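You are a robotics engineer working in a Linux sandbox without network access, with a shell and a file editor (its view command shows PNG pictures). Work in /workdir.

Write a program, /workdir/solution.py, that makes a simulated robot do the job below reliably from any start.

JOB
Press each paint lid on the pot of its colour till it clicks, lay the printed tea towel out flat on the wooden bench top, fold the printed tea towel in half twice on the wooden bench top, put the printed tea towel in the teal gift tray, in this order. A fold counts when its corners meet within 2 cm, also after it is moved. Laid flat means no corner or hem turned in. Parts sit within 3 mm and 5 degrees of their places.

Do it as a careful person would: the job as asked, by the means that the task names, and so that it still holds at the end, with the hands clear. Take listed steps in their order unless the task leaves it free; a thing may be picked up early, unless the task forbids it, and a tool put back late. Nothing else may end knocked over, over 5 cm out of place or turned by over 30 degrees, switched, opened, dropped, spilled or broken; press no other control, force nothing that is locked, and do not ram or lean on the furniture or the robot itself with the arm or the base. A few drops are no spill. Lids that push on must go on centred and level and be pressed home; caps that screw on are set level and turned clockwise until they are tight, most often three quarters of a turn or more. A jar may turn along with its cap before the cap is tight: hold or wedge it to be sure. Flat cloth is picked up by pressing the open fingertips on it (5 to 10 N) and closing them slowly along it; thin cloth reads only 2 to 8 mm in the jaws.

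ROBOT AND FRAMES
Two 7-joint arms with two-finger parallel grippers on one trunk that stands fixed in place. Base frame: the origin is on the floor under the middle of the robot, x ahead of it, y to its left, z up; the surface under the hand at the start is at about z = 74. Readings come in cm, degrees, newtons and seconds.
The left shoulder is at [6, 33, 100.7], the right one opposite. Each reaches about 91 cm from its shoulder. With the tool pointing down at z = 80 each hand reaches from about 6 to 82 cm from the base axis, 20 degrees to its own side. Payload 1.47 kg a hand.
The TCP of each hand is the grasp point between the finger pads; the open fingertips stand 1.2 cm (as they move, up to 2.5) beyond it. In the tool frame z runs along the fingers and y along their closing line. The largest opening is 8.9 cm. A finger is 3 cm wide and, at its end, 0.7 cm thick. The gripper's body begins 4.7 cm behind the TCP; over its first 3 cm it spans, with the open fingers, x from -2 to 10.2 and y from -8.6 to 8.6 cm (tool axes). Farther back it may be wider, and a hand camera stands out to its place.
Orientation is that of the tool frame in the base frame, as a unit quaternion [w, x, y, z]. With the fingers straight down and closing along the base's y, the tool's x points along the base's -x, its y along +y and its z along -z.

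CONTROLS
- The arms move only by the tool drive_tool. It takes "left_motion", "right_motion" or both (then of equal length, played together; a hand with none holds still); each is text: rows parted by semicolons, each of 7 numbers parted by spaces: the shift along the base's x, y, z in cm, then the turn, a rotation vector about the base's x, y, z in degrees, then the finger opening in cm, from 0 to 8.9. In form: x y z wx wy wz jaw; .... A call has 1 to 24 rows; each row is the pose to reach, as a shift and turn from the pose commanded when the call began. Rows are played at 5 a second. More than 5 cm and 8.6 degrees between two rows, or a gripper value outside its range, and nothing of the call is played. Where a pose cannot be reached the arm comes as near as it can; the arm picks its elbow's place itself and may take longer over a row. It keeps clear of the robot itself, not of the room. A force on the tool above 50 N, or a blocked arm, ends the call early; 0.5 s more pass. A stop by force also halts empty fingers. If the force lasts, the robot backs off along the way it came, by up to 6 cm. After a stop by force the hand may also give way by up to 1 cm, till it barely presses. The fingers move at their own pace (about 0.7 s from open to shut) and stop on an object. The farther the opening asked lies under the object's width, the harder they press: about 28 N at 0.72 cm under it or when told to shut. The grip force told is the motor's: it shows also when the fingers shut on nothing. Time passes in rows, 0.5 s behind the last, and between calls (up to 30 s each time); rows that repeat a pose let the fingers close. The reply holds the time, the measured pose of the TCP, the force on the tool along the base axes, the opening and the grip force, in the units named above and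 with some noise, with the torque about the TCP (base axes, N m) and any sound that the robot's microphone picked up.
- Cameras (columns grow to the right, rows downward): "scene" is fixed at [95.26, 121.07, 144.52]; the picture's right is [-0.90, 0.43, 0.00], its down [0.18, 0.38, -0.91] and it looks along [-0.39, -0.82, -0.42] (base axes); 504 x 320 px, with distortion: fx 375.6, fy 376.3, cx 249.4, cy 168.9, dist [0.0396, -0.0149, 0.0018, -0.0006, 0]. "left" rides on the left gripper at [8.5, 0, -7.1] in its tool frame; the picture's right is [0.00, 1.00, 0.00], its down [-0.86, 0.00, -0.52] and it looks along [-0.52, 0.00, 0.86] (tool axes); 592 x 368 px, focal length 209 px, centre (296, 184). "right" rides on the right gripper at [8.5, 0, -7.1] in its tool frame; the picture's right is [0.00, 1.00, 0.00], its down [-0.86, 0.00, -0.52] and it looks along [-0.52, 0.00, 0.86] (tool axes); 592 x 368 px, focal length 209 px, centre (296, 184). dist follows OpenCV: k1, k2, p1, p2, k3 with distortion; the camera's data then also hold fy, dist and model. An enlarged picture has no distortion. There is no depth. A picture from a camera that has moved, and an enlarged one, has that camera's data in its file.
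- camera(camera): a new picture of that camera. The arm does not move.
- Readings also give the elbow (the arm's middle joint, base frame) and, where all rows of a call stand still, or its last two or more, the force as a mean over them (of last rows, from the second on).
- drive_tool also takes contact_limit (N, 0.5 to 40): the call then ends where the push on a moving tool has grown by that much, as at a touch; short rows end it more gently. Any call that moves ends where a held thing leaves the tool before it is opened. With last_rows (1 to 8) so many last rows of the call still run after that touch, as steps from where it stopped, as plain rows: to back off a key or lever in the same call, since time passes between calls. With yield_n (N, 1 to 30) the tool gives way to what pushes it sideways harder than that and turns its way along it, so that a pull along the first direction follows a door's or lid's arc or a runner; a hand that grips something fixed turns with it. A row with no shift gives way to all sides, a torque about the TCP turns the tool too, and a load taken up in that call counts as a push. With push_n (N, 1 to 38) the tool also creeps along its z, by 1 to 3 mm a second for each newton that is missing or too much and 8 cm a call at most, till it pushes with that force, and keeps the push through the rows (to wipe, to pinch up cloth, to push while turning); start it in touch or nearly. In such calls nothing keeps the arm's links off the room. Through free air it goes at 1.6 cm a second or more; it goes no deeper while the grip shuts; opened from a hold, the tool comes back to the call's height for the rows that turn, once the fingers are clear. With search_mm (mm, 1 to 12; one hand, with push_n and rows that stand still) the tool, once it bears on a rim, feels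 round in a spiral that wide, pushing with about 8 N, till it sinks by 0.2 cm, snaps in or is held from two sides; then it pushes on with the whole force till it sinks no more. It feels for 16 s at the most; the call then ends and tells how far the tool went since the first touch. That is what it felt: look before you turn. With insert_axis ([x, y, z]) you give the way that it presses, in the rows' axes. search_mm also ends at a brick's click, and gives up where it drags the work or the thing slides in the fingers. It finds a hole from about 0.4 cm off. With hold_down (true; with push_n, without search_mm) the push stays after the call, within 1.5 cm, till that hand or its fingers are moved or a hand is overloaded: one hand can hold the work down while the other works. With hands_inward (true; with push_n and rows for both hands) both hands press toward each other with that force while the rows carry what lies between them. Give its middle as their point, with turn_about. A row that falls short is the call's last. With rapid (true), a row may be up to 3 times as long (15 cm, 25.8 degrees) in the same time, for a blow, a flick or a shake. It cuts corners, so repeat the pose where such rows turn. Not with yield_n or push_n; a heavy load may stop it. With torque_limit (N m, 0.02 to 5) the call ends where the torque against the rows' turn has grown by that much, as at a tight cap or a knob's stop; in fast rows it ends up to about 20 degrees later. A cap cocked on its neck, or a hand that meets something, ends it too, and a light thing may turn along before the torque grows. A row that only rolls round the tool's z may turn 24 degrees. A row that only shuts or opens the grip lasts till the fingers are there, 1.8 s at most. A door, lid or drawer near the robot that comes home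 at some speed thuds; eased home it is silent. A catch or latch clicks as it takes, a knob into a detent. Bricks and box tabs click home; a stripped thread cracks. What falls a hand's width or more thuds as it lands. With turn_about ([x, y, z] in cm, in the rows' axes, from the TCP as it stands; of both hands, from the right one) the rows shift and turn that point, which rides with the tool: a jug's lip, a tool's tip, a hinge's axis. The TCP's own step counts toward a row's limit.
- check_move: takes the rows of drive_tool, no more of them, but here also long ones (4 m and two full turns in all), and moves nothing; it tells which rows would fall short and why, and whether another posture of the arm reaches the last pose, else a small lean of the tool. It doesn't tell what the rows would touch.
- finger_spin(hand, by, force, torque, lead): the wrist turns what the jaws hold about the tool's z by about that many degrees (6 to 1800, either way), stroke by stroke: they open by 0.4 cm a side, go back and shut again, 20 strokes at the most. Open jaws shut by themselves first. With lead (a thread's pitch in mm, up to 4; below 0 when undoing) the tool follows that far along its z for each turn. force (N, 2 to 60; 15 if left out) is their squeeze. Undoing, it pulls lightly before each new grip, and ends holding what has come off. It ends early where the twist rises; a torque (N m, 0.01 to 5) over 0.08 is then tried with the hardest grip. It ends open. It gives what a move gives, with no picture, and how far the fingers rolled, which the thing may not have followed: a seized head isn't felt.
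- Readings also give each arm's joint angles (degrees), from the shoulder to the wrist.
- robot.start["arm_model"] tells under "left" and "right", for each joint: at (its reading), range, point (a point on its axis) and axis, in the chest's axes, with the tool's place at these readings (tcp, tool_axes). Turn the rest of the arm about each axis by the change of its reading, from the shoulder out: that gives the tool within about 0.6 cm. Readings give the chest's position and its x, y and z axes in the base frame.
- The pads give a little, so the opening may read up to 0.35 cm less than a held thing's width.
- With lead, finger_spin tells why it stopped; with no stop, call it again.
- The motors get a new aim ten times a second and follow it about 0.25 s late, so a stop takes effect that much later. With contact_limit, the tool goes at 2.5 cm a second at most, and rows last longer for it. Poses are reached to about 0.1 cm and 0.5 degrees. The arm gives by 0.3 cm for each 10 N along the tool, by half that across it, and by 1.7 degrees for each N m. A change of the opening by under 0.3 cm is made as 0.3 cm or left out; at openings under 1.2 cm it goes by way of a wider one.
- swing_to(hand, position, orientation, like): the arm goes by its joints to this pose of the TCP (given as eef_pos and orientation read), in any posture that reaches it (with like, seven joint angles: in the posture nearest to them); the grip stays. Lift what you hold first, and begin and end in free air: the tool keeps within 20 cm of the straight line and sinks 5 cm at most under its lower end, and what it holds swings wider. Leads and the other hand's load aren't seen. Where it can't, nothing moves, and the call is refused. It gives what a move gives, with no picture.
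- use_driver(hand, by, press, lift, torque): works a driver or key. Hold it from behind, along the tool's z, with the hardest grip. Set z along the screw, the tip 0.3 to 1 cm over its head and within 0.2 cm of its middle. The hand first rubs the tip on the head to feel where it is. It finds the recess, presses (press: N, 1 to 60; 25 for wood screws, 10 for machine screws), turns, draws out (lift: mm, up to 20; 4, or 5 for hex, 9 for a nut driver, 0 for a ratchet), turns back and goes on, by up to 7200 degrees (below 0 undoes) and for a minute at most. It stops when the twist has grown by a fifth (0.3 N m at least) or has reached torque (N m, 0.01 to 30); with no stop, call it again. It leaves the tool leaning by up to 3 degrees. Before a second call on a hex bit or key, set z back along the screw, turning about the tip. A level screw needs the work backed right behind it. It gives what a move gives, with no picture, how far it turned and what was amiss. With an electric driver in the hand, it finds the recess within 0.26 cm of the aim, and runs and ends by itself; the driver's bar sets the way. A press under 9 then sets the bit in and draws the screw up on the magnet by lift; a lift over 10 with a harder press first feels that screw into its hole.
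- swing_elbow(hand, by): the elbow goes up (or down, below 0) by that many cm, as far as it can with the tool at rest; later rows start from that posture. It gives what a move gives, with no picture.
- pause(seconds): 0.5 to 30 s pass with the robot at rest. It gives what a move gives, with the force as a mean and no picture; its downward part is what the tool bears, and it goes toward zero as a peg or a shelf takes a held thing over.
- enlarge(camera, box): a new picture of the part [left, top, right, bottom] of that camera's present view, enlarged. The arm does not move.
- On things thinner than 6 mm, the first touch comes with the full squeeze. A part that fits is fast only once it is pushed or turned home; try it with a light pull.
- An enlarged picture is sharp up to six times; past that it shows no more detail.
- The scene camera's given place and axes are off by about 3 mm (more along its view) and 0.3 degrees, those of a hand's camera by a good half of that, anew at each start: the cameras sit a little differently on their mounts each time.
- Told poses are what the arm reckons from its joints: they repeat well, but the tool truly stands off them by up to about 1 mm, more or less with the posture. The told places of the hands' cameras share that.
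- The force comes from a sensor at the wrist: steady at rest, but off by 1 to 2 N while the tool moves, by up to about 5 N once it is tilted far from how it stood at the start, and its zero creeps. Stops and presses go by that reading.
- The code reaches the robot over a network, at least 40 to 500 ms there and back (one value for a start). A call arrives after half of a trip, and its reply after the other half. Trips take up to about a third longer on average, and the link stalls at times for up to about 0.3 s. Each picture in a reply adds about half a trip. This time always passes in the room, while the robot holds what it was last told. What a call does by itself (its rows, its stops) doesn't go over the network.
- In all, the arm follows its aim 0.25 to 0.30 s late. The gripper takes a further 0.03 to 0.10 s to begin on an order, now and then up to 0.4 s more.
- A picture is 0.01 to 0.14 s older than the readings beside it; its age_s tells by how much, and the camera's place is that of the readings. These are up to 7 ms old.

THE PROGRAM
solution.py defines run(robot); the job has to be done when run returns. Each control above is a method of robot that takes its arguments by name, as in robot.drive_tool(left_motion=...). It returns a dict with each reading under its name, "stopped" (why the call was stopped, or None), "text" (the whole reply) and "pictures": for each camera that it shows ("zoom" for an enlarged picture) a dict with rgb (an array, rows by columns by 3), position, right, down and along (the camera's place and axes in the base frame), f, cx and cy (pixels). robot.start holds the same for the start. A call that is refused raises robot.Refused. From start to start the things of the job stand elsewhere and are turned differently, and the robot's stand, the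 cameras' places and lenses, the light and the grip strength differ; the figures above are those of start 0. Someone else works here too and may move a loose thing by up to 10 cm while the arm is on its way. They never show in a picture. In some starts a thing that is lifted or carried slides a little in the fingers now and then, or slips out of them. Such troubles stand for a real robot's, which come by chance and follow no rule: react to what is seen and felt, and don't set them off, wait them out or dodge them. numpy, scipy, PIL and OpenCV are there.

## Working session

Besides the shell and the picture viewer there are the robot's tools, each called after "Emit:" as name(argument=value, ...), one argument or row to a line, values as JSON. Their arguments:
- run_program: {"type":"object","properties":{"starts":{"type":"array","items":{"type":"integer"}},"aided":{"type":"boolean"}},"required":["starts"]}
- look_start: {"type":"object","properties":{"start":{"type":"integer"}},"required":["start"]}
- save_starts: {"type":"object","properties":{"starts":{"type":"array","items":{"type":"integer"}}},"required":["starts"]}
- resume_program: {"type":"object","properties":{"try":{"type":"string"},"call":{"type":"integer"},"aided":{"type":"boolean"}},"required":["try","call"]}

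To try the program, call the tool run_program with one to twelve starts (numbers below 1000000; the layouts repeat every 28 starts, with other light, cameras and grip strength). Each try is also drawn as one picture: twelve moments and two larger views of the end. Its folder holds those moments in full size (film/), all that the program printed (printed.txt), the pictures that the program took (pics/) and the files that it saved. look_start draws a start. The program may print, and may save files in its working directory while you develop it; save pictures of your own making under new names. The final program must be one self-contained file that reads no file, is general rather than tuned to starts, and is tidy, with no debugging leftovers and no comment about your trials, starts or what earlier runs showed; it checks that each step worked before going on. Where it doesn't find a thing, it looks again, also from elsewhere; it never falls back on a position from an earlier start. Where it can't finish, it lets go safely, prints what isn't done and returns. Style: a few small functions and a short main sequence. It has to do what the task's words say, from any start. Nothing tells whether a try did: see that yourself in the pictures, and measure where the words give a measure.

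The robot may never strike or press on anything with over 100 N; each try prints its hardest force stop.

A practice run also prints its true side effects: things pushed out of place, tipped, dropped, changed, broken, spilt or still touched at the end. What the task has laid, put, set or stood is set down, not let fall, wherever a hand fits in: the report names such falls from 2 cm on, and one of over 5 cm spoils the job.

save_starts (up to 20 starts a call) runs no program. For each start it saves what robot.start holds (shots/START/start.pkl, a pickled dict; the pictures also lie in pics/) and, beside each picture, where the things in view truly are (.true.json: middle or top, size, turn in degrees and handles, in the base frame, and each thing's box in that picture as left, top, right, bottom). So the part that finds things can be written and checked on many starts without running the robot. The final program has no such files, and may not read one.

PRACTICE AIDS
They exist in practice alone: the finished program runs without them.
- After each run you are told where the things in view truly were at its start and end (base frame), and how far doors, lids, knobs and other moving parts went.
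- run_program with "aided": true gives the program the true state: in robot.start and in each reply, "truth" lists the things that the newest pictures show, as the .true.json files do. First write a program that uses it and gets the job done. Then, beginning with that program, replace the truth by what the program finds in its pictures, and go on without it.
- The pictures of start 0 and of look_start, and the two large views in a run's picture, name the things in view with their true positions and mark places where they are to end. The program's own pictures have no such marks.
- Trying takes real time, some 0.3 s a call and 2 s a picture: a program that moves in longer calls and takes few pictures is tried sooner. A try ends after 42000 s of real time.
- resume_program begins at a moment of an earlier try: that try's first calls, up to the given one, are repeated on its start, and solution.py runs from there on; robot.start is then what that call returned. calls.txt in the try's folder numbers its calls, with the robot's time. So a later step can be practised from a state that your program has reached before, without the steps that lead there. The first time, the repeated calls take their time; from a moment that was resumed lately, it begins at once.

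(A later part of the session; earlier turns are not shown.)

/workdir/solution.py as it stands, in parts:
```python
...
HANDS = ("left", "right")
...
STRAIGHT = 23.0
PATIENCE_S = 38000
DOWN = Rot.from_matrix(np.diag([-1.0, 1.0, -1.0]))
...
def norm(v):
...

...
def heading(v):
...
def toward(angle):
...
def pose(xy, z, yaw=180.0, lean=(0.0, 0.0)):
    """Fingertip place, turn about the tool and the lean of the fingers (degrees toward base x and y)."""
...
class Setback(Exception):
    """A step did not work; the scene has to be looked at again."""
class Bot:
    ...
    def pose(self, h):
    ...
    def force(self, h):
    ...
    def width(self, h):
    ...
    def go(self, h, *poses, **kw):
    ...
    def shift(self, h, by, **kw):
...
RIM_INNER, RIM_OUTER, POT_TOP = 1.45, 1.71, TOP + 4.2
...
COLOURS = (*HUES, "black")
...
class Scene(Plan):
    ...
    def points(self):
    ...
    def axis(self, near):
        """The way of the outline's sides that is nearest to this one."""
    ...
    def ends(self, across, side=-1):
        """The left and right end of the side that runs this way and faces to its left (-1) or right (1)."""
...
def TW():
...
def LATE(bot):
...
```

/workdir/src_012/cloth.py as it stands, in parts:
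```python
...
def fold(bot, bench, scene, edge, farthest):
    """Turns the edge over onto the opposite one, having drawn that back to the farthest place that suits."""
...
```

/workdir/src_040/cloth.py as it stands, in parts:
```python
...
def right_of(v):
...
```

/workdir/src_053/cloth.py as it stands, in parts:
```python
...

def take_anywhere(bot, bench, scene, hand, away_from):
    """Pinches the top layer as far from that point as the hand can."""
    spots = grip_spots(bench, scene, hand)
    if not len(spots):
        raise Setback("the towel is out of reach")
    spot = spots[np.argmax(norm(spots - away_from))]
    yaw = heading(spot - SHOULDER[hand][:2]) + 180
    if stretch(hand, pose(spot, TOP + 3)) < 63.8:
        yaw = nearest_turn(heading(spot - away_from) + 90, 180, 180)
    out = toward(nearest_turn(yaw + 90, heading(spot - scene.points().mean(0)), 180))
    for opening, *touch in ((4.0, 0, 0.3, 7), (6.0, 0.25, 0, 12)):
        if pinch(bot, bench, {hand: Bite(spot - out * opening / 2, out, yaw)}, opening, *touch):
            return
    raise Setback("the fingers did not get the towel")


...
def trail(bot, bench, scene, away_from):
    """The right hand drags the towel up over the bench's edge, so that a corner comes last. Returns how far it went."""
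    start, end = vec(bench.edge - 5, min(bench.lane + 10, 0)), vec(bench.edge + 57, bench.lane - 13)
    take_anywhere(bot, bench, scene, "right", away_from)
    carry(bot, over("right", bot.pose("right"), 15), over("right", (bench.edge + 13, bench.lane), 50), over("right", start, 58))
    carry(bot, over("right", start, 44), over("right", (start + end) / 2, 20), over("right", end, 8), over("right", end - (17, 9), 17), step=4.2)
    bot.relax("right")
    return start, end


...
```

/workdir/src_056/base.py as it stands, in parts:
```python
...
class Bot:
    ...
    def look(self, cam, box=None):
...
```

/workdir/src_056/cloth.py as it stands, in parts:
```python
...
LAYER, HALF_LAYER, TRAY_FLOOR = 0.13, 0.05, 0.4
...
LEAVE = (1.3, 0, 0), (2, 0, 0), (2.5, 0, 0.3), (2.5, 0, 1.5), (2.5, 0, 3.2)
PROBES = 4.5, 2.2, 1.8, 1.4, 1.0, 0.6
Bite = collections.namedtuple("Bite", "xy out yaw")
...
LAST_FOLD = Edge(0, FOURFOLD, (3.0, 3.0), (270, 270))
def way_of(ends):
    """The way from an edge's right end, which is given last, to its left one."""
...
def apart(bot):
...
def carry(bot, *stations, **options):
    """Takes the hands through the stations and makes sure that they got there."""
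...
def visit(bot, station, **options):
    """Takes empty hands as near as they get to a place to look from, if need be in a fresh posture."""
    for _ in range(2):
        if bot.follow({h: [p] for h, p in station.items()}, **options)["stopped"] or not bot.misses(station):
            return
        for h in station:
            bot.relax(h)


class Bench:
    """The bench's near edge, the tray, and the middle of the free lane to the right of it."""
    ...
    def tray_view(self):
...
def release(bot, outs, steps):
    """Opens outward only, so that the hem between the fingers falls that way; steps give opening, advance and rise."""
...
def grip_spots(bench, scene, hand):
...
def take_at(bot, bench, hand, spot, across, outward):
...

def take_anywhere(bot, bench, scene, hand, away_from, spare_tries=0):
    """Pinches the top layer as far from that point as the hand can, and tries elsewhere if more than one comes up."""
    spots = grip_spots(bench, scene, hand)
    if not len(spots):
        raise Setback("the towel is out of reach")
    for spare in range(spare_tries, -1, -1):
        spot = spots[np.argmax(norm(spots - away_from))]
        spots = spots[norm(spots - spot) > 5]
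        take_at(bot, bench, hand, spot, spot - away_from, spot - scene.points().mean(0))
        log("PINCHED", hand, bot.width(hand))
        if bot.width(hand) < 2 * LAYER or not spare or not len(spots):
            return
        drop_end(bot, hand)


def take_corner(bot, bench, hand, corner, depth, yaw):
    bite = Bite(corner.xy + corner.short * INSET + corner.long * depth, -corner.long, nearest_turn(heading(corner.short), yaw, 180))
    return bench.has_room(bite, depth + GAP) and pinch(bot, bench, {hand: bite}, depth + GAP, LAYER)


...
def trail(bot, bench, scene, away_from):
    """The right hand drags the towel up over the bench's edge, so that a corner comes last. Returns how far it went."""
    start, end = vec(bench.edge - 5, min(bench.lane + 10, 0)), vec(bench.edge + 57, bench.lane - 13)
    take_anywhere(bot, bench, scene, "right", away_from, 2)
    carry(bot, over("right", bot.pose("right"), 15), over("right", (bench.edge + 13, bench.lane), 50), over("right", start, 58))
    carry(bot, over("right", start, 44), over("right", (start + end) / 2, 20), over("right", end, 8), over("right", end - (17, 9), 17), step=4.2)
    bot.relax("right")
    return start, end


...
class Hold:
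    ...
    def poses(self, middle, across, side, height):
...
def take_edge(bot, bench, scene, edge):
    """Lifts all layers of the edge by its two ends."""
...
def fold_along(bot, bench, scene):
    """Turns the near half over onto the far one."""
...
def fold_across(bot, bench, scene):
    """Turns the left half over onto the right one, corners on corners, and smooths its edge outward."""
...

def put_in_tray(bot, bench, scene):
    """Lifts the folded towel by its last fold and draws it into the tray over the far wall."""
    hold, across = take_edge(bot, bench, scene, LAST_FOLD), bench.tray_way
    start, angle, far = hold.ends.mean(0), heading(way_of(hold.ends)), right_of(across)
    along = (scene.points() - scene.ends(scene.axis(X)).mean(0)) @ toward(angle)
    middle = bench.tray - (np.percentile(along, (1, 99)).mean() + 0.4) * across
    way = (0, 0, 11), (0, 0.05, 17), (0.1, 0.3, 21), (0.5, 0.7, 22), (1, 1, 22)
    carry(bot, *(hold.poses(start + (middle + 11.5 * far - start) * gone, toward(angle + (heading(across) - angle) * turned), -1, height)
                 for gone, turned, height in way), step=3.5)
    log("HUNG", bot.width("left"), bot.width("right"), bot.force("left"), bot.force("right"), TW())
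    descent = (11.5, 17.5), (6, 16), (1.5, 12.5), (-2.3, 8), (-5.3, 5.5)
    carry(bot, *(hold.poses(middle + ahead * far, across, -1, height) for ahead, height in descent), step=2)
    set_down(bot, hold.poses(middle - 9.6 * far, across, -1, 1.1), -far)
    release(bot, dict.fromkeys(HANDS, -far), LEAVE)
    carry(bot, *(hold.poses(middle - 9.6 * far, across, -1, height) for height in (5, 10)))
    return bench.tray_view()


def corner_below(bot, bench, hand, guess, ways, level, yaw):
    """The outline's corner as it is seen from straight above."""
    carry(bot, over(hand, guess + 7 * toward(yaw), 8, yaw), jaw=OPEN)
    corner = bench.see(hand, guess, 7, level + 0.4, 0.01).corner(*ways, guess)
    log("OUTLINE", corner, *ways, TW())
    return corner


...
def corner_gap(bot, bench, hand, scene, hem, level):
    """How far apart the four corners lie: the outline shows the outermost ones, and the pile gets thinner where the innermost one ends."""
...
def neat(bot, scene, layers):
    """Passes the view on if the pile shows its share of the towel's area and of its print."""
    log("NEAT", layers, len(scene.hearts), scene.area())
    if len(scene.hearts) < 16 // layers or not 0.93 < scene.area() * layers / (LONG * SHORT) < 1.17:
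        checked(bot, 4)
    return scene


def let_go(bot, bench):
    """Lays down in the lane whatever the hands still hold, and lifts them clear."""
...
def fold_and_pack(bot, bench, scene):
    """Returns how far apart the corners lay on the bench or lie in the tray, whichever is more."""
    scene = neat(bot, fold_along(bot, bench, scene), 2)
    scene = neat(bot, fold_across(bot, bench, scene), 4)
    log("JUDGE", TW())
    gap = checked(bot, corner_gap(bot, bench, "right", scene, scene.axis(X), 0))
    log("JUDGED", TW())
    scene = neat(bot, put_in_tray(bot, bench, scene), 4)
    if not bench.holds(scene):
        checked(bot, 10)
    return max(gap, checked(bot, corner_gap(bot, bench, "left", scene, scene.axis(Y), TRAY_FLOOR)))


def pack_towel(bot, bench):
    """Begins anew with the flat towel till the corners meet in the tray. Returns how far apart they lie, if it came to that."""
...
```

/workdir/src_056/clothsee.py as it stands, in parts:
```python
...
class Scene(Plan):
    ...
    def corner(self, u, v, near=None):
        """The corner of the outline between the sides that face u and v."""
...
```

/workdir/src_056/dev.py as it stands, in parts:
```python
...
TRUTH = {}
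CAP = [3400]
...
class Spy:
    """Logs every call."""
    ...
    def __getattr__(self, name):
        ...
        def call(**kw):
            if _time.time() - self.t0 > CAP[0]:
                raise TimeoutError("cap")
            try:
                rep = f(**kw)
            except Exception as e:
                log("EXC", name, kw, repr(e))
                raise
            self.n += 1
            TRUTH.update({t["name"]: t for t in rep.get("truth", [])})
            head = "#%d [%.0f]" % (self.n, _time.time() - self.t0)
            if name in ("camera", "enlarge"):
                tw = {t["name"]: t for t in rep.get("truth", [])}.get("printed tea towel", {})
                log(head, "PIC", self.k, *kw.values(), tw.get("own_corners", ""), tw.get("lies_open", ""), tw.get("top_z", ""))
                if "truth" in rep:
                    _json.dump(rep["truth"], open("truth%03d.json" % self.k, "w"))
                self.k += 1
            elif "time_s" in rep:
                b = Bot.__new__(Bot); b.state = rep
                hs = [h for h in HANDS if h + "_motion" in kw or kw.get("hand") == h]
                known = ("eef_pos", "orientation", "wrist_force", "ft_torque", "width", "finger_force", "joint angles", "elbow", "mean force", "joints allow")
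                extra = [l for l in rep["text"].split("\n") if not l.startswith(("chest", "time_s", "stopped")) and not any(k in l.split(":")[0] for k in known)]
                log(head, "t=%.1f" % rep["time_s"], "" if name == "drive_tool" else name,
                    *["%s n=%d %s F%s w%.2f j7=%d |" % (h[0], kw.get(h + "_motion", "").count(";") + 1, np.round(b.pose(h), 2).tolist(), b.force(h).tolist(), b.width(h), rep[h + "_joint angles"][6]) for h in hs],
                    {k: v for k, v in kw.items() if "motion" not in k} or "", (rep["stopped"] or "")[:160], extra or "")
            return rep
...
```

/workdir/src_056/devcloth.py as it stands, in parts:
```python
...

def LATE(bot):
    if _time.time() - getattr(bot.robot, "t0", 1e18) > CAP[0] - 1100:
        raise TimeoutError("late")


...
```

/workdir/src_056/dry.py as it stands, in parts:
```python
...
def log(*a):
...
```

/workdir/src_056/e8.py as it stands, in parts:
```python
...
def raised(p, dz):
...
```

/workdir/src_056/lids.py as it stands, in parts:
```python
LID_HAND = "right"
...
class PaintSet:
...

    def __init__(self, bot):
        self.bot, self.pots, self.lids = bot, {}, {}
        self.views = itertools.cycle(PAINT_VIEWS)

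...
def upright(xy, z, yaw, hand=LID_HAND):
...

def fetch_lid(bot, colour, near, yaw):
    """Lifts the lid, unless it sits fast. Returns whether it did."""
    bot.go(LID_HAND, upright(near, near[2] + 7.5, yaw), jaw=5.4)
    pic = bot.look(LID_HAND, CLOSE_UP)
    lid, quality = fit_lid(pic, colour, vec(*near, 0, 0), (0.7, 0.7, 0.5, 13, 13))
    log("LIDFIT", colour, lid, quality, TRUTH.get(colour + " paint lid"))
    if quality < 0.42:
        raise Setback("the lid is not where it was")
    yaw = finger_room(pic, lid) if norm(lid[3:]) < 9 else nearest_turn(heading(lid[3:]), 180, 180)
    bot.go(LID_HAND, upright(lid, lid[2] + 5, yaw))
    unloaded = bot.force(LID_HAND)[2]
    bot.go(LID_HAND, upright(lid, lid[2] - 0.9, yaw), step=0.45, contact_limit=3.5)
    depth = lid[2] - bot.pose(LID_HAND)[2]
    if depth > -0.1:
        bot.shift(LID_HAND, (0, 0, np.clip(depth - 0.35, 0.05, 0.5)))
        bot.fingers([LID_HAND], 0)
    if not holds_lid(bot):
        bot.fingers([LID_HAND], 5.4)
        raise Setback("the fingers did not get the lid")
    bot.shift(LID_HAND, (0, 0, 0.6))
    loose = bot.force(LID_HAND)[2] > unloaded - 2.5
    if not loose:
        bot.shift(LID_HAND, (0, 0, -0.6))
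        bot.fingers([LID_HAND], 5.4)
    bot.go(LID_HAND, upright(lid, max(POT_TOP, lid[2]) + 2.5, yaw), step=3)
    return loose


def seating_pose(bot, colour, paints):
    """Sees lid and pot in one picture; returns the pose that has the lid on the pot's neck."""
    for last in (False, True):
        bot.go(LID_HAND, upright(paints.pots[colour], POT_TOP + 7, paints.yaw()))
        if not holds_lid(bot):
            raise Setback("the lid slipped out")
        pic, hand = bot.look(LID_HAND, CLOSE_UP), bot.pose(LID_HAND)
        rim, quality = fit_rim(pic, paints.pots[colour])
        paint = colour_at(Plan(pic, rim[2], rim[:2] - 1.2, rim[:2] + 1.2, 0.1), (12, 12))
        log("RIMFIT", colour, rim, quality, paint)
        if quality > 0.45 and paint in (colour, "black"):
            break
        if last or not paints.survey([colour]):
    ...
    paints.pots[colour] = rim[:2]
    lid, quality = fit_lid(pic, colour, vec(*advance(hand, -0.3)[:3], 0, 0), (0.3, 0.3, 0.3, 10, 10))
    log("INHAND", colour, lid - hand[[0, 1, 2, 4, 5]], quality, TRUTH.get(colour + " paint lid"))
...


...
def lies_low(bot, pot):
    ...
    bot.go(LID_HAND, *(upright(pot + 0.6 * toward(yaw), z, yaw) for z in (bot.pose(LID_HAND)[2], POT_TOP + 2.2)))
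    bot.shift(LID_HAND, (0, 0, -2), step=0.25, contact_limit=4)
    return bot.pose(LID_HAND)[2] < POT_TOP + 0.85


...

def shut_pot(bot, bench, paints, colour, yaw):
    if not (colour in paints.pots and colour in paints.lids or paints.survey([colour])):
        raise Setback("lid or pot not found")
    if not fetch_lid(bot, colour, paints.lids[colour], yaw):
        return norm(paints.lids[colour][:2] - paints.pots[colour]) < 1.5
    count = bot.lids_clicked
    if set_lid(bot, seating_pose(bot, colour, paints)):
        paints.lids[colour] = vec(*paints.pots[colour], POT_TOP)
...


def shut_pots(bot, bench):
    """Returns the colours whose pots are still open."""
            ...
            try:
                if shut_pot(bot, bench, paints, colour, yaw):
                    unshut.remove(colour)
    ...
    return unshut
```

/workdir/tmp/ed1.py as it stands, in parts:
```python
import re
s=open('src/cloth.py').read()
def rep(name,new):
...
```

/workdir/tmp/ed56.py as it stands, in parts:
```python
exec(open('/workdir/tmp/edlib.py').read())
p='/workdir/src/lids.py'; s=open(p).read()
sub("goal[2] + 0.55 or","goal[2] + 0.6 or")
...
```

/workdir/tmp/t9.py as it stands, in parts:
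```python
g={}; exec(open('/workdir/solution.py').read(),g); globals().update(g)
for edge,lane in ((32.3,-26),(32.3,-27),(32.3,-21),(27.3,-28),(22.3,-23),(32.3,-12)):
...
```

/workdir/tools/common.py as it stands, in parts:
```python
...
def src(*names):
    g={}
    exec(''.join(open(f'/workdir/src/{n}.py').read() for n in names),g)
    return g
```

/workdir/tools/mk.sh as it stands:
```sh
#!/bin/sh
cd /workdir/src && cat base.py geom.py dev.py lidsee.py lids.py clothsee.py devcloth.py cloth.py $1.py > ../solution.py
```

```bash
cd /workdir; python - <<'E'
import re
s=open('src/lids.py').read()
s=s.replace('''    bot.go(LID_HAND, upright(lid, max(POT_TOP, lid[2]) + 2.5, yaw), step=3)
    return loose
''','''    bot.go(LID_HAND, upright(lid, max(POT_TOP, lid[2]) + 2.5, yaw), step=3)
    if loose and strict and 12 < norm(lid[3:]) < 30:
        raise Setback("the lid lay tilted")
    return loose
''')
s=s.replace('def fetch_lid(bot, colour, near, yaw):','def fetch_lid(bot, colour, near, yaw, strict=False):')
s=s.replace('def seating_pose(bot, colour, paints):','def seating_pose(bot, colour, paints, strict):')
s=s.replace('''0, 0), (0.3, 0.3, 0.3, 10, 10))''','''0, 0), (0.3, 0.3, 0.3, *[10 * strict] * 2))''')
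s=s.replace('''    bot.shift(LID_HAND, (0, 0, -2), step=0.25, contact_limit=4)
    return bot.pose(LID_HAND)[2] < POT_TOP + 0.85
''','''    for _ in range(2):
        bot.shift(LID_HAND, (0, 0, POT_TOP + 0.2 - bot.pose(LID_HAND)[2]), step=0.25, contact_limit=4)
        if bot.pose(LID_HAND)[2] < POT_TOP + 0.85:
            return True
        bot.shift(LID_HAND, (0, 0, 0.8))
    return False
''')
s=s.replace('''def shut_pot(bot, bench, paints, colour, yaw):
''','''def shut_pot(bot, bench, paints, colour, yaw, strict):
    """Unless strict, a lid that looks tilted is tried all the same: so does one that lies upside down."""
''')
s=s.replace('if not fetch_lid(bot, colour, paints.lids[colour], yaw):','if not fetch_lid(bot, colour, paints.lids[colour], yaw, strict):')
s=s.replace('seating_pose(bot, colour, paints)):','seating_pose(bot, colour, paints, strict)):')
s=s.replace('if shut_pot(bot, bench, paints, colour, yaw):','if shut_pot(bot, bench, paints, colour, yaw, turn % 3 < 2):')
open('src/lids.py','w').write(s)

s=open('src/cloth.py').read()
a=s.index('def take_anywhere'); b=s.index('def take_corner')
s=s[:a]+'''def take_anywhere(bot, bench, scene, hand, away_from):
    """Pinches the top layer as far from that point as the hand can."""
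    spots = grip_spots(bench, scene, hand)
    if not len(spots):
        raise Setback("the towel is out of reach")
    spot = spots[np.argmax(norm(spots - away_from))]
    take_at(bot, bench, hand, spot, spot - away_from, spot - scene.points().mean(0))
    log("PINCHED", hand, bot.width(hand))


'''+s[b:]
s=s.replace('take_anywhere(bot, bench, scene, "right", away_from, 2)','take_anywhere(bot, bench, scene, "right", away_from)')
s=s.replace('if len(scene.hearts) < 16 // layers or','if len(scene.hearts) < 16 // layers - 1 or')
a=s.index('def put_in_tray'); b=s.index('def corner_below')
s=s[:a]+'''def hang_over_tray(bot, bench, scene):
    """Lifts the folded towel by its last fold. Returns the hold and the place in the tray for the towel's middle."""
    hold, across = take_edge(bot, bench, scene, LAST_FOLD), bench.tray_way
    start, angle = hold.ends.mean(0), heading(way_of(hold.ends))
    along = (scene.points() - scene.ends(scene.axis(X)).mean(0)) @ toward(angle)
    middle = bench.tray - (np.percentile(along, (1, 99)).mean() + 0.4) * across
    way = (0, 0, 11), (0, 0.05, 17), (0.1, 0.3, 21), (0.5, 0.7, 22), (1, 1, 22)
    carry(bot, *(hold.poses(start + (middle + 6.5 * right_of(across) - start) * gone, toward(angle + (heading(across) - angle) * turned), -1, height)
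                 for gone, turned, height in way), step=3.5)
    log("HUNG", bot.width("left"), bot.width("right"), bot.force("left"), bot.force("right"), TW())
    return hold, middle


def put_in_tray(bot, bench, scene):
    hold, middle = hang_over_tray(bot, bench, scene)
    across, far = bench.tray_way, right_of(bench.tray_way)
    descent = (6.7, 18), (2.4, 13.7), (-8.6, 1.1), (-9.6, 1.1)
    carry(bot, *(hold.poses(middle + ahead * far, across, -1, height) for ahead, height in descent), step=1.5)
    release(bot, dict.fromkeys(HANDS, -far), LEAVE)
    carry(bot, *(hold.poses(middle - 9.6 * far, across, -1, height) for height in (5, 10)))
    return bench.tray_view()


'''+s[b:]
open('src/cloth.py','w').write(s)
E
cat > src/main.py <<'E'


def report(open_pots, gap):
    if open_pots:
        print("Not done: no lid is pressed home on these pots:", ", ".join(sorted(open_pots)))
    if gap is None:
        print("Not done: the towel does not lie folded in the tray.")
    elif gap > FOLD_GAP:
        print("Not done for certain: the towel was put in the tray, but its corners gauge %.1f cm apart." % gap)
    else:
        print("The towel lies folded in the tray; its corners gauge %.1f cm apart." % gap)


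def run(robot):
    bot, bench, open_pots, gap = Bot(robot), None, set(COLOURS), None
    try:
        bench = Bench(bot)
        open_pots = shut_pots(bot, bench)
        gap = None if open_pots else pack_towel(bot, bench)
    except (Setback, robot.Refused) as trouble:
        print("Stopped:", trouble)
    with contextlib.suppress(robot.Refused):
        if bench:
            let_go(bot, bench)
    report(open_pots, gap)
E
sed -i 's/^PROBES = 4.5/FOLD_GAP = 2.0\nPROBES = 4.5/' src/cloth.py
cat > tools/final.py <<'E'
# builds the final solution.py from src/ (no logging); final.py [PATIENCE] [OUT]
import ast,re,sys
s=''.join(open(f'/workdir/src/{n}.py').read() for n in 'base geom lidsee lids clothsee cloth main'.split())
s=re.sub(r'\n +if balanced:\n +log\(.*','',s)
s=re.sub(r'\n +(log|LATE)\(.*','',s)
s=re.sub(r'( +)scene = (.*)\n\1return scene\n',r'\1return \2\n',s)
s=re.sub(r'( +)corner = (.*)\n\1return corner\n',r'\1return \2\n',s)
s=re.sub(r'( +)held = (.*)\n\1if held:\n',r'\1if \2:\n',s)
s=re.sub(r'( +)scene = (.*)\n\1return scene, end\n',r'\1return \2, end\n',s)
lines=s.split('\n')
for h in [n for n in ast.walk(ast.parse(s)) if isinstance(n,ast.ExceptHandler) and n.name]:
    if not any(isinstance(n,ast.Name) and n.id==h.name for n in ast.walk(h)):
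        lines[h.lineno-1]=lines[h.lineno-1].replace(' as '+h.name,'')
s='\n'.join(lines)
for f in [n for n in ast.walk(ast.parse(s)) if isinstance(n,ast.FunctionDef)]:
    st={n.id for n in ast.walk(f) if isinstance(n,ast.Name) and isinstance(n.ctx,ast.Store)}|{a.arg for a in f.args.args}
    ld={n.id for n in ast.walk(f) if isinstance(n,ast.Name) and isinstance(n.ctx,ast.Load)}
    if st-ld-{'_','self'}: print('unused in',f.name,st-ld-{'_','self'})
t=ast.parse(s)
names=[n.id for n in ast.walk(t) if isinstance(n,ast.Name) and isinstance(n.ctx,ast.Load)]+[n.attr for n in ast.walk(t) if isinstance(n,ast.Attribute)]
defs={n.name for n in ast.walk(t) if isinstance(n,(ast.FunctionDef,ast.ClassDef))}|{n.id for x in t.body if isinstance(x,ast.Assign) for n in ast.walk(x) if isinstance(n,ast.Name) and isinstance(n.ctx,ast.Store)}
print('never used',defs-set(names)-{'run','__init__'})
import builtins
known=defs|set(dir(builtins))|{n.id for n in ast.walk(t) if isinstance(n,ast.Name) and isinstance(n.ctx,ast.Store)}|{n.arg for n in ast.walk(t) if isinstance(n,ast.arg)}|{(a.asname or a.name) for n in ast.walk(t) if isinstance(n,(ast.Import,ast.ImportFrom)) for a in n.names}|{'trouble'}
print('undefined',{n.id for n in ast.walk(t) if isinstance(n,ast.Name)}-known)
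if len(sys.argv)>1: s=re.sub(r'PATIENCE_S = \d+','PATIENCE_S = '+sys.argv[1],s)
open(sys.argv[2] if len(sys.argv)>2 else '/workdir/solution.py','w').write(s); print(len(s.split('\n')),'lines')
E
python tools/final.py 38000 tmp/final.py; cat src/dry.py | head -110; cat tmp/t7.py
```

```text
unused in flatten {'turn'}
never used {'OTHER'}
undefined set()
1412 lines


TOP = 76.5
W = {}
_log = log
_init = Plan.__init__
Bot.width = lambda self, h: 0.5 if W.get("m") == 9 else 0.2
Bot.wrench = lambda self, h: vec(0, 0, 11 if self.pose(h)[2] < TOP + 1.2 else 0, 0, 0, 0)
zoom = lambda *a: None


def fake_look(self, cam, box=None):
    if cam == "scene":
        return None
    p = self.pose(cam); R = rotation(p)
    return dict(position=tcp(p) + R.apply([8.5, 0, -7.1]), right=R.apply([0, 1, 0]), down=R.apply([-.856, 0, -.517]), along=R.apply([-.517, 0, .856]), f=209, cx=296, cy=184, rgb=np.zeros((240, 592, 3), np.uint8))


Bot.look = fake_look


def paint(self, pic, z, low, high, cell):
    _init(self, pic, z, low, high, cell)
    xy = self.xy; rgb = self.rgb
    rgb[:] = 60
    rgb[xy[..., 0] > W["xn"]] = (140, 110, 88)
    rgb[(abs(xy - W["tray"]) < TRAY_SIZE / 2).all(-1)] = (20, 130, 140)
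    o, u, v, a, b = W["towel"]
    q = (xy - o) @ np.array([u, v]).T
    m = (q > 0).all(-1) & (q < (a, b)).all(-1)
    rgb[m] = 235
    rgb[m & (norm((q - STARS[0] + (5.33, 3.5)) % (10.67, 7) - (5.33, 3.5)) < 1.2)] = (50, 80, 190)
    rgb[m & (norm((q - HEARTS[0] + (5.33, 3.5)) % (10.67, 7) - (5.33, 3.5)) < 1.2) & (q[..., 1] > 3) & (q[..., 1] < 32)] = (200, 50, 50)
    rgb[~self.seen] = 0


Plan.__init__ = paint


def log(*a):
    _log(*a)
    b = W.get("bench"); k = str(a[0])
    if k.startswith("#") and b:
        _log("    elbows", b.bot.state["left_elbow"], b.bot.state["right_elbow"], b.bot.state["left_joint angles"], b.bot.state["right_joint angles"])
    if k == "PRESS":
        W["n"] += 1
        if W["n"] == 1:
            W["towel"] = vec(b.edge + 24, b.lane + 2), toward(25), toward(115), 33, 14
        if W["n"] == 2:
            W["towel"] = vec(b.edge + 16, b.lane - 5), toward(-20), toward(70), 33, 14
        if W["n"] == 3:
            s = 1 if START % 2 else -1
            W["towel"] = vec(b.edge + 7, min(b.lane + 10, 0) - 4), toward(-20 - 36 * s), toward(-20 + 54 * s), 30, 20
        if W["n"] == 4:
            W["towel"] = vec(b.edge + 12, b.lane + 1), toward(-54), toward(36), 30, 30
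        if W["n"] == 5:
            W["towel"] = vec(max(b.edge + 4, 27), b.lane - 17.5), X, Y, 40, 35
            if START > 0 and START % 2:
                W["towel"] = vec(b.edge + 18, b.lane + 18), -Y, X, 42, 35
        if W["n"] == 6:
            W["towel"] = vec(max(b.edge + 3, 26), b.lane - 17.5), X, Y, 49, 35.4
    if k == "ENDS" and W["n"] >= 6 and a[1] < 4:
        W["m"] = W.get("m", 0) + 1
        x = max(b.edge + 28, 55) - 24.3
        if W["m"] == 1:
            W["towel"] = vec(x, b.lane - 17.5), X, Y, 24.3, 35
        if W["m"] == 2:
            W["towel"] = W["towel"][:4] + (28,)
        if W["m"] == 3:
            W["towel"] = W["towel"][0] + (0, 8), X, Y, 24.3, 10
    if k == "ENDS" and a[1] == 4:
        W["m"] = 9
    if k == "SHUT" and W.get("m") == 9:
        W["towel"] = W["towel"][0] + (0, 8), X, Y, 24.3, 10
    if k == "HUNG":
        W["towel"] = b.tray - (9.6, 13.15), X, Y, 17.5, 24.3
    if k == "HELD" and W.get("m") == 2:
        W["towel"] = vec(W["towel"][0][0], max(W["towel"][0][1], min(-12, b.tray[1] - 38))), X, Y, 24.3, 17.5


def run(robot):
    try:
        bot = Bot(Spy(robot))
        W.update(xn=TRUTH["wooden bench top"]["top"][0] - 40, tray=vec(*TRUTH["towel tray"]["top"][:2]), n=0)
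        W["towel"] = vec(*TRUTH["printed tea towel"]["centre"][:2]) - (10, 7), X, Y, 20, 14
        W["bench"] = bench = Bench(bot)
        log("BENCH", bench.edge, bench.lane, bench.tray, bench.tray_way)
        bot.go("right", pose((38, -46), 114, 340), pose((58, bench.lane - 36), 85, 180))
        log("GAP", pack_towel(bot, bench))
        let_go(bot, bench); bench.overview()
        log("DONE")
    except Exception:
        log(_tb.format_exc())

wood_colour = lambda pic: (np.log(145 / 93), np.log(93))
Scene.lies_flat = lambda self: self.area() > 1600

white_balance = lambda pic: np.ones(3)
tolerance = lambda bot: 50
# offline rehearsal with IK check of every row
import sys; sys.path.insert(0,'tools')
from fake import *
import ik as K
g={}; exec(open('solution.py').read(),g)
class F2(Fake):
    q={'left':None,'right':None}
    def drive_tool(s,**kw):
        st0=s.st
        for h in ('left','right'):
            if h+'_motion' in kw:
                rs=kw[h+'_motion'].split(';'); m=0
                for i in range(1,len(rs)+1):
                    t=s.t; b=g['Bot'].__new__(g['Bot']); b.state=Fake.drive_tool(s,**{h+'_motion':';'.join(rs[:i])}); s.st=st0; s.t=t
                    m=max(m,g['stretch'](h,b.pose(h)))
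                if m>64.35: print('STRETCHWARN',h,round(m,2),b.pose(h).round(1))
        st=Fake.drive_tool(s,**kw); b=g['Bot'].__new__(g['Bot']); b.state=st
        for h in ('left','right'):
            if h+'_motion' in kw and kw[h+'_motion'].count(';')>1:
                p=b.pose(h); q,e=K.ik(h,p)
                rel=p[3]-g['heading'](p[:3]-g['SHOULDER'][h])
                if e>0.3 or not 10<rel<350: print('IKWARN',h,p.round(1),round(e,1),round(rel))
        return st
g['run'](F2(int(sys.argv[1])))
```

```bash
cd /workdir; sed -i '/^OTHER = /d' src/base.py; grep -n "OTHER" src/*.py | head -3; cat > src/e33.py <<'E'


tolerance = lambda bot: 9.0
LAND = {"A": ((9.5, 18), (5.2, 13.7)), "B": ((7.35, 18), (4.85, 13.0)), "C": ((5.2, 18), (5.2, 14.4), (2.5, 12.3)),
        "D": ((9.7, 18), (9.7, 16.6), (5.2, 13.7)), "E": ((6.2, 18), (6.2, 15.6), (3.6, 13.4), (2.6, 12.4))}


def spread_now():
    c = np.array(TRUTH["printed tea towel"]["own_corners"])
    return np.ptp(c[:, 0])


def put_in_tray(bot, bench, scene):
    hold, middle = hang_over_tray(bot, bench, scene)
    across, far = bench.tray_way, right_of(bench.tray_way)
    at = lambda g, h: hold.poses(middle + (g - hold.depth) * far, across, -1, h)
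    log("AXES", middle, far)

    def sample(tag, g):
        bot.look("left")
        log("LAND", tag, g, bot.pose("left")[:3], bot.width("left"), bot.width("right"), TW())
    order = list("ABCDE")
    np.random.default_rng(START + int(_time.time())).shuffle(order)
    for k in order:
        carry(bot, at(*LAND[k][0]), step=2)
        sample(k + "h", LAND[k][0][0])
        carry(bot, *(at(*p) for p in LAND[k][1:]), at(-4, 1.1), step=1.5)
        sample(k, -4)
        for g in (-5, -6, -7, -8):
            carry(bot, at(g, 1.1), step=0.6)
            sample(k, g)
        carry(bot, at(-6, 6), at(4, 17), at(6, 19), step=3)
    k = order[0]
    carry(bot, at(*LAND[k][0]), step=2)
    sample(k + "h2", LAND[k][0][0])
    carry(bot, *(at(*p) for p in LAND[k][1:]), at(-4, 1.1), step=1.5)
    sample(k + "2", -4)
    for g in (-5, -6, -7):
        c = np.array(TRUTH["printed tea towel"]["own_corners"])
        if spread_now() < 1.0:
            break
        before = spread_now()
        carry(bot, at(g, 1.1), step=0.6)
        sample(k + "2", g)
        if spread_now() > before + 0.15:
            break
    here = {h: bot.pose(h) for h in HANDS}
    release(bot, dict.fromkeys(HANDS, -far), LEAVE)
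    carry(bot, *({h: raised(p, z) for h, p in here.items()} for z in (4, 9)))
    return bench.tray_view()


def fold_and_pack(bot, bench, scene):
    scene = neat(bot, fold_along(bot, bench, scene), 2)
    scene = neat(bot, fold_across(bot, bench, scene), 4)
    log("JUDGE", TW())
    c = np.array(TRUTH["printed tea towel"]["own_corners"])[:, :2]
    if norm(c[:, None] - c).max() > 4.5:
        raise Setback("gross")
    corner_below(bot, bench, "right", scene.corner(right_of(scene.axis(X)), scene.axis(X)), np.array([right_of(scene.axis(X)), scene.axis(X)]), 0, 90)
    scene = neat(bot, put_in_tray(bot, bench, scene), 4)
    return corner_gap(bot, bench, "left", scene, scene.axis(Y), TRAY_FLOOR)


def LATE(bot):
    if _time.time() - bot.robot.t0 > CAP[0] - 1200:
        raise TimeoutError("late")


def main(robot):
    CAP[0] = 5500
    bot = Bot(Spy(robot))
    bench = Bench(bot)
    log("BENCH", bench.edge, bench.lane, TRUTH["wooden bench top"]["top"][0] - 40)
    log("LIDS", shut_pots(bot, bench), bot.lids_clicked, _time.time() - bot.robot.t0)
    for attempt in range(8):
        log("FINAL", pack_towel(bot, bench), TW())


def run(robot):
    try:
        main(robot)
    except Exception:
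        log(_tb.format_exc())
E
sh tools/mk.sh dry; for k in 0 2 7 18; do python tmp/t7.py $k | grep -E "WARN|DONE|Error|Setback|File|SETBACK" | cut -c1-150 | head -5; done
# rehearse the experiment's own functions offline
python - <<'E'
s=open('/workdir/src/e33.py').read()
s=s[:s.index('def LATE')].replace('tolerance = lambda bot: 9.0','')
s=s.replace('def put_in_tray(bot, bench, scene):','def put_in_tray(bot, bench, scene):\n    TRUTH["printed tea towel"].update(own_corners=[[0,0,0],[1.5,0,0],[0,0,0],[0,0,0]],top_z=75)').replace('    log("JUDGE", TW())\n','    TRUTH["printed tea towel"].update(own_corners=[[0,0,0]]*4,top_z=75)\n')
open('/workdir/src/dry2.py','w').write(open('/workdir/src/dry.py').read()+s)
E
sh tools/mk.sh dry2; for k in 0 2 7 18; do python tmp/t7.py $k | grep -E "WARN|DONE|Error|Setback|File|SETBACK" | cut -c1-150 | head -8; done; grep -n "OUTLINE" runs/056_start659/log.txt | head -1; sed -n '/^JUDGE /,+2p' runs/056_start659/log.txt | head -3 | cut -c1-150
```

```text
src/e8.py:95:    o, s, x = OTHER[h], SIDE[h], G["xn"] + 16
src/e8.py:232:        h = OTHER[h]
DONE
DONE
DONE
DONE
DONE
DONE
DONE
DONE
427:OUTLINE [57.71, -15.81] [0.08, -1.0] [1.0, 0.08] TW (57.5 -15.1 0.4) (56.4 -14.4 0.1) (56.3 -15.2 0.3) (57.3 -15.7 0.1) xy 1.6 xyz 1.6 open 0.27 top 2.6
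JUDGE TW (57.5 -15.1 0.4) (56.4 -14.4 0.1) (56.3 -15.2 0.3) (57.3 -15.7 0.1) xy 1.6 xyz 1.6 open 0.27 top 2.6
#312 [1851] t=601.3  r n=4 [50.73, -16.44, 82.06, 184.59, -0.22, -0.12] F[-0.2, 0.4, 0.5] w8.85 j7=22 |   
#313 [1852] PIC 41 right [[57.5, -15.1, 74.4], [56.4, -14.4, 74.1], [56.3, -15.2, 74.3], [57.3, -15.7, 74.1]] 0.27 76.6
```

```bash
cd /workdir; sed -i 's/scene.axis(X)\]), 0, 90)/scene.axis(X)]), 0, 180)/' src/e33.py; sh tools/mk.sh e33; python -c "
g={}; exec(open('solution.py').read(),g); print('ok')"; rm -rf src_057; cp -r src src_057
```

```text
ok
```

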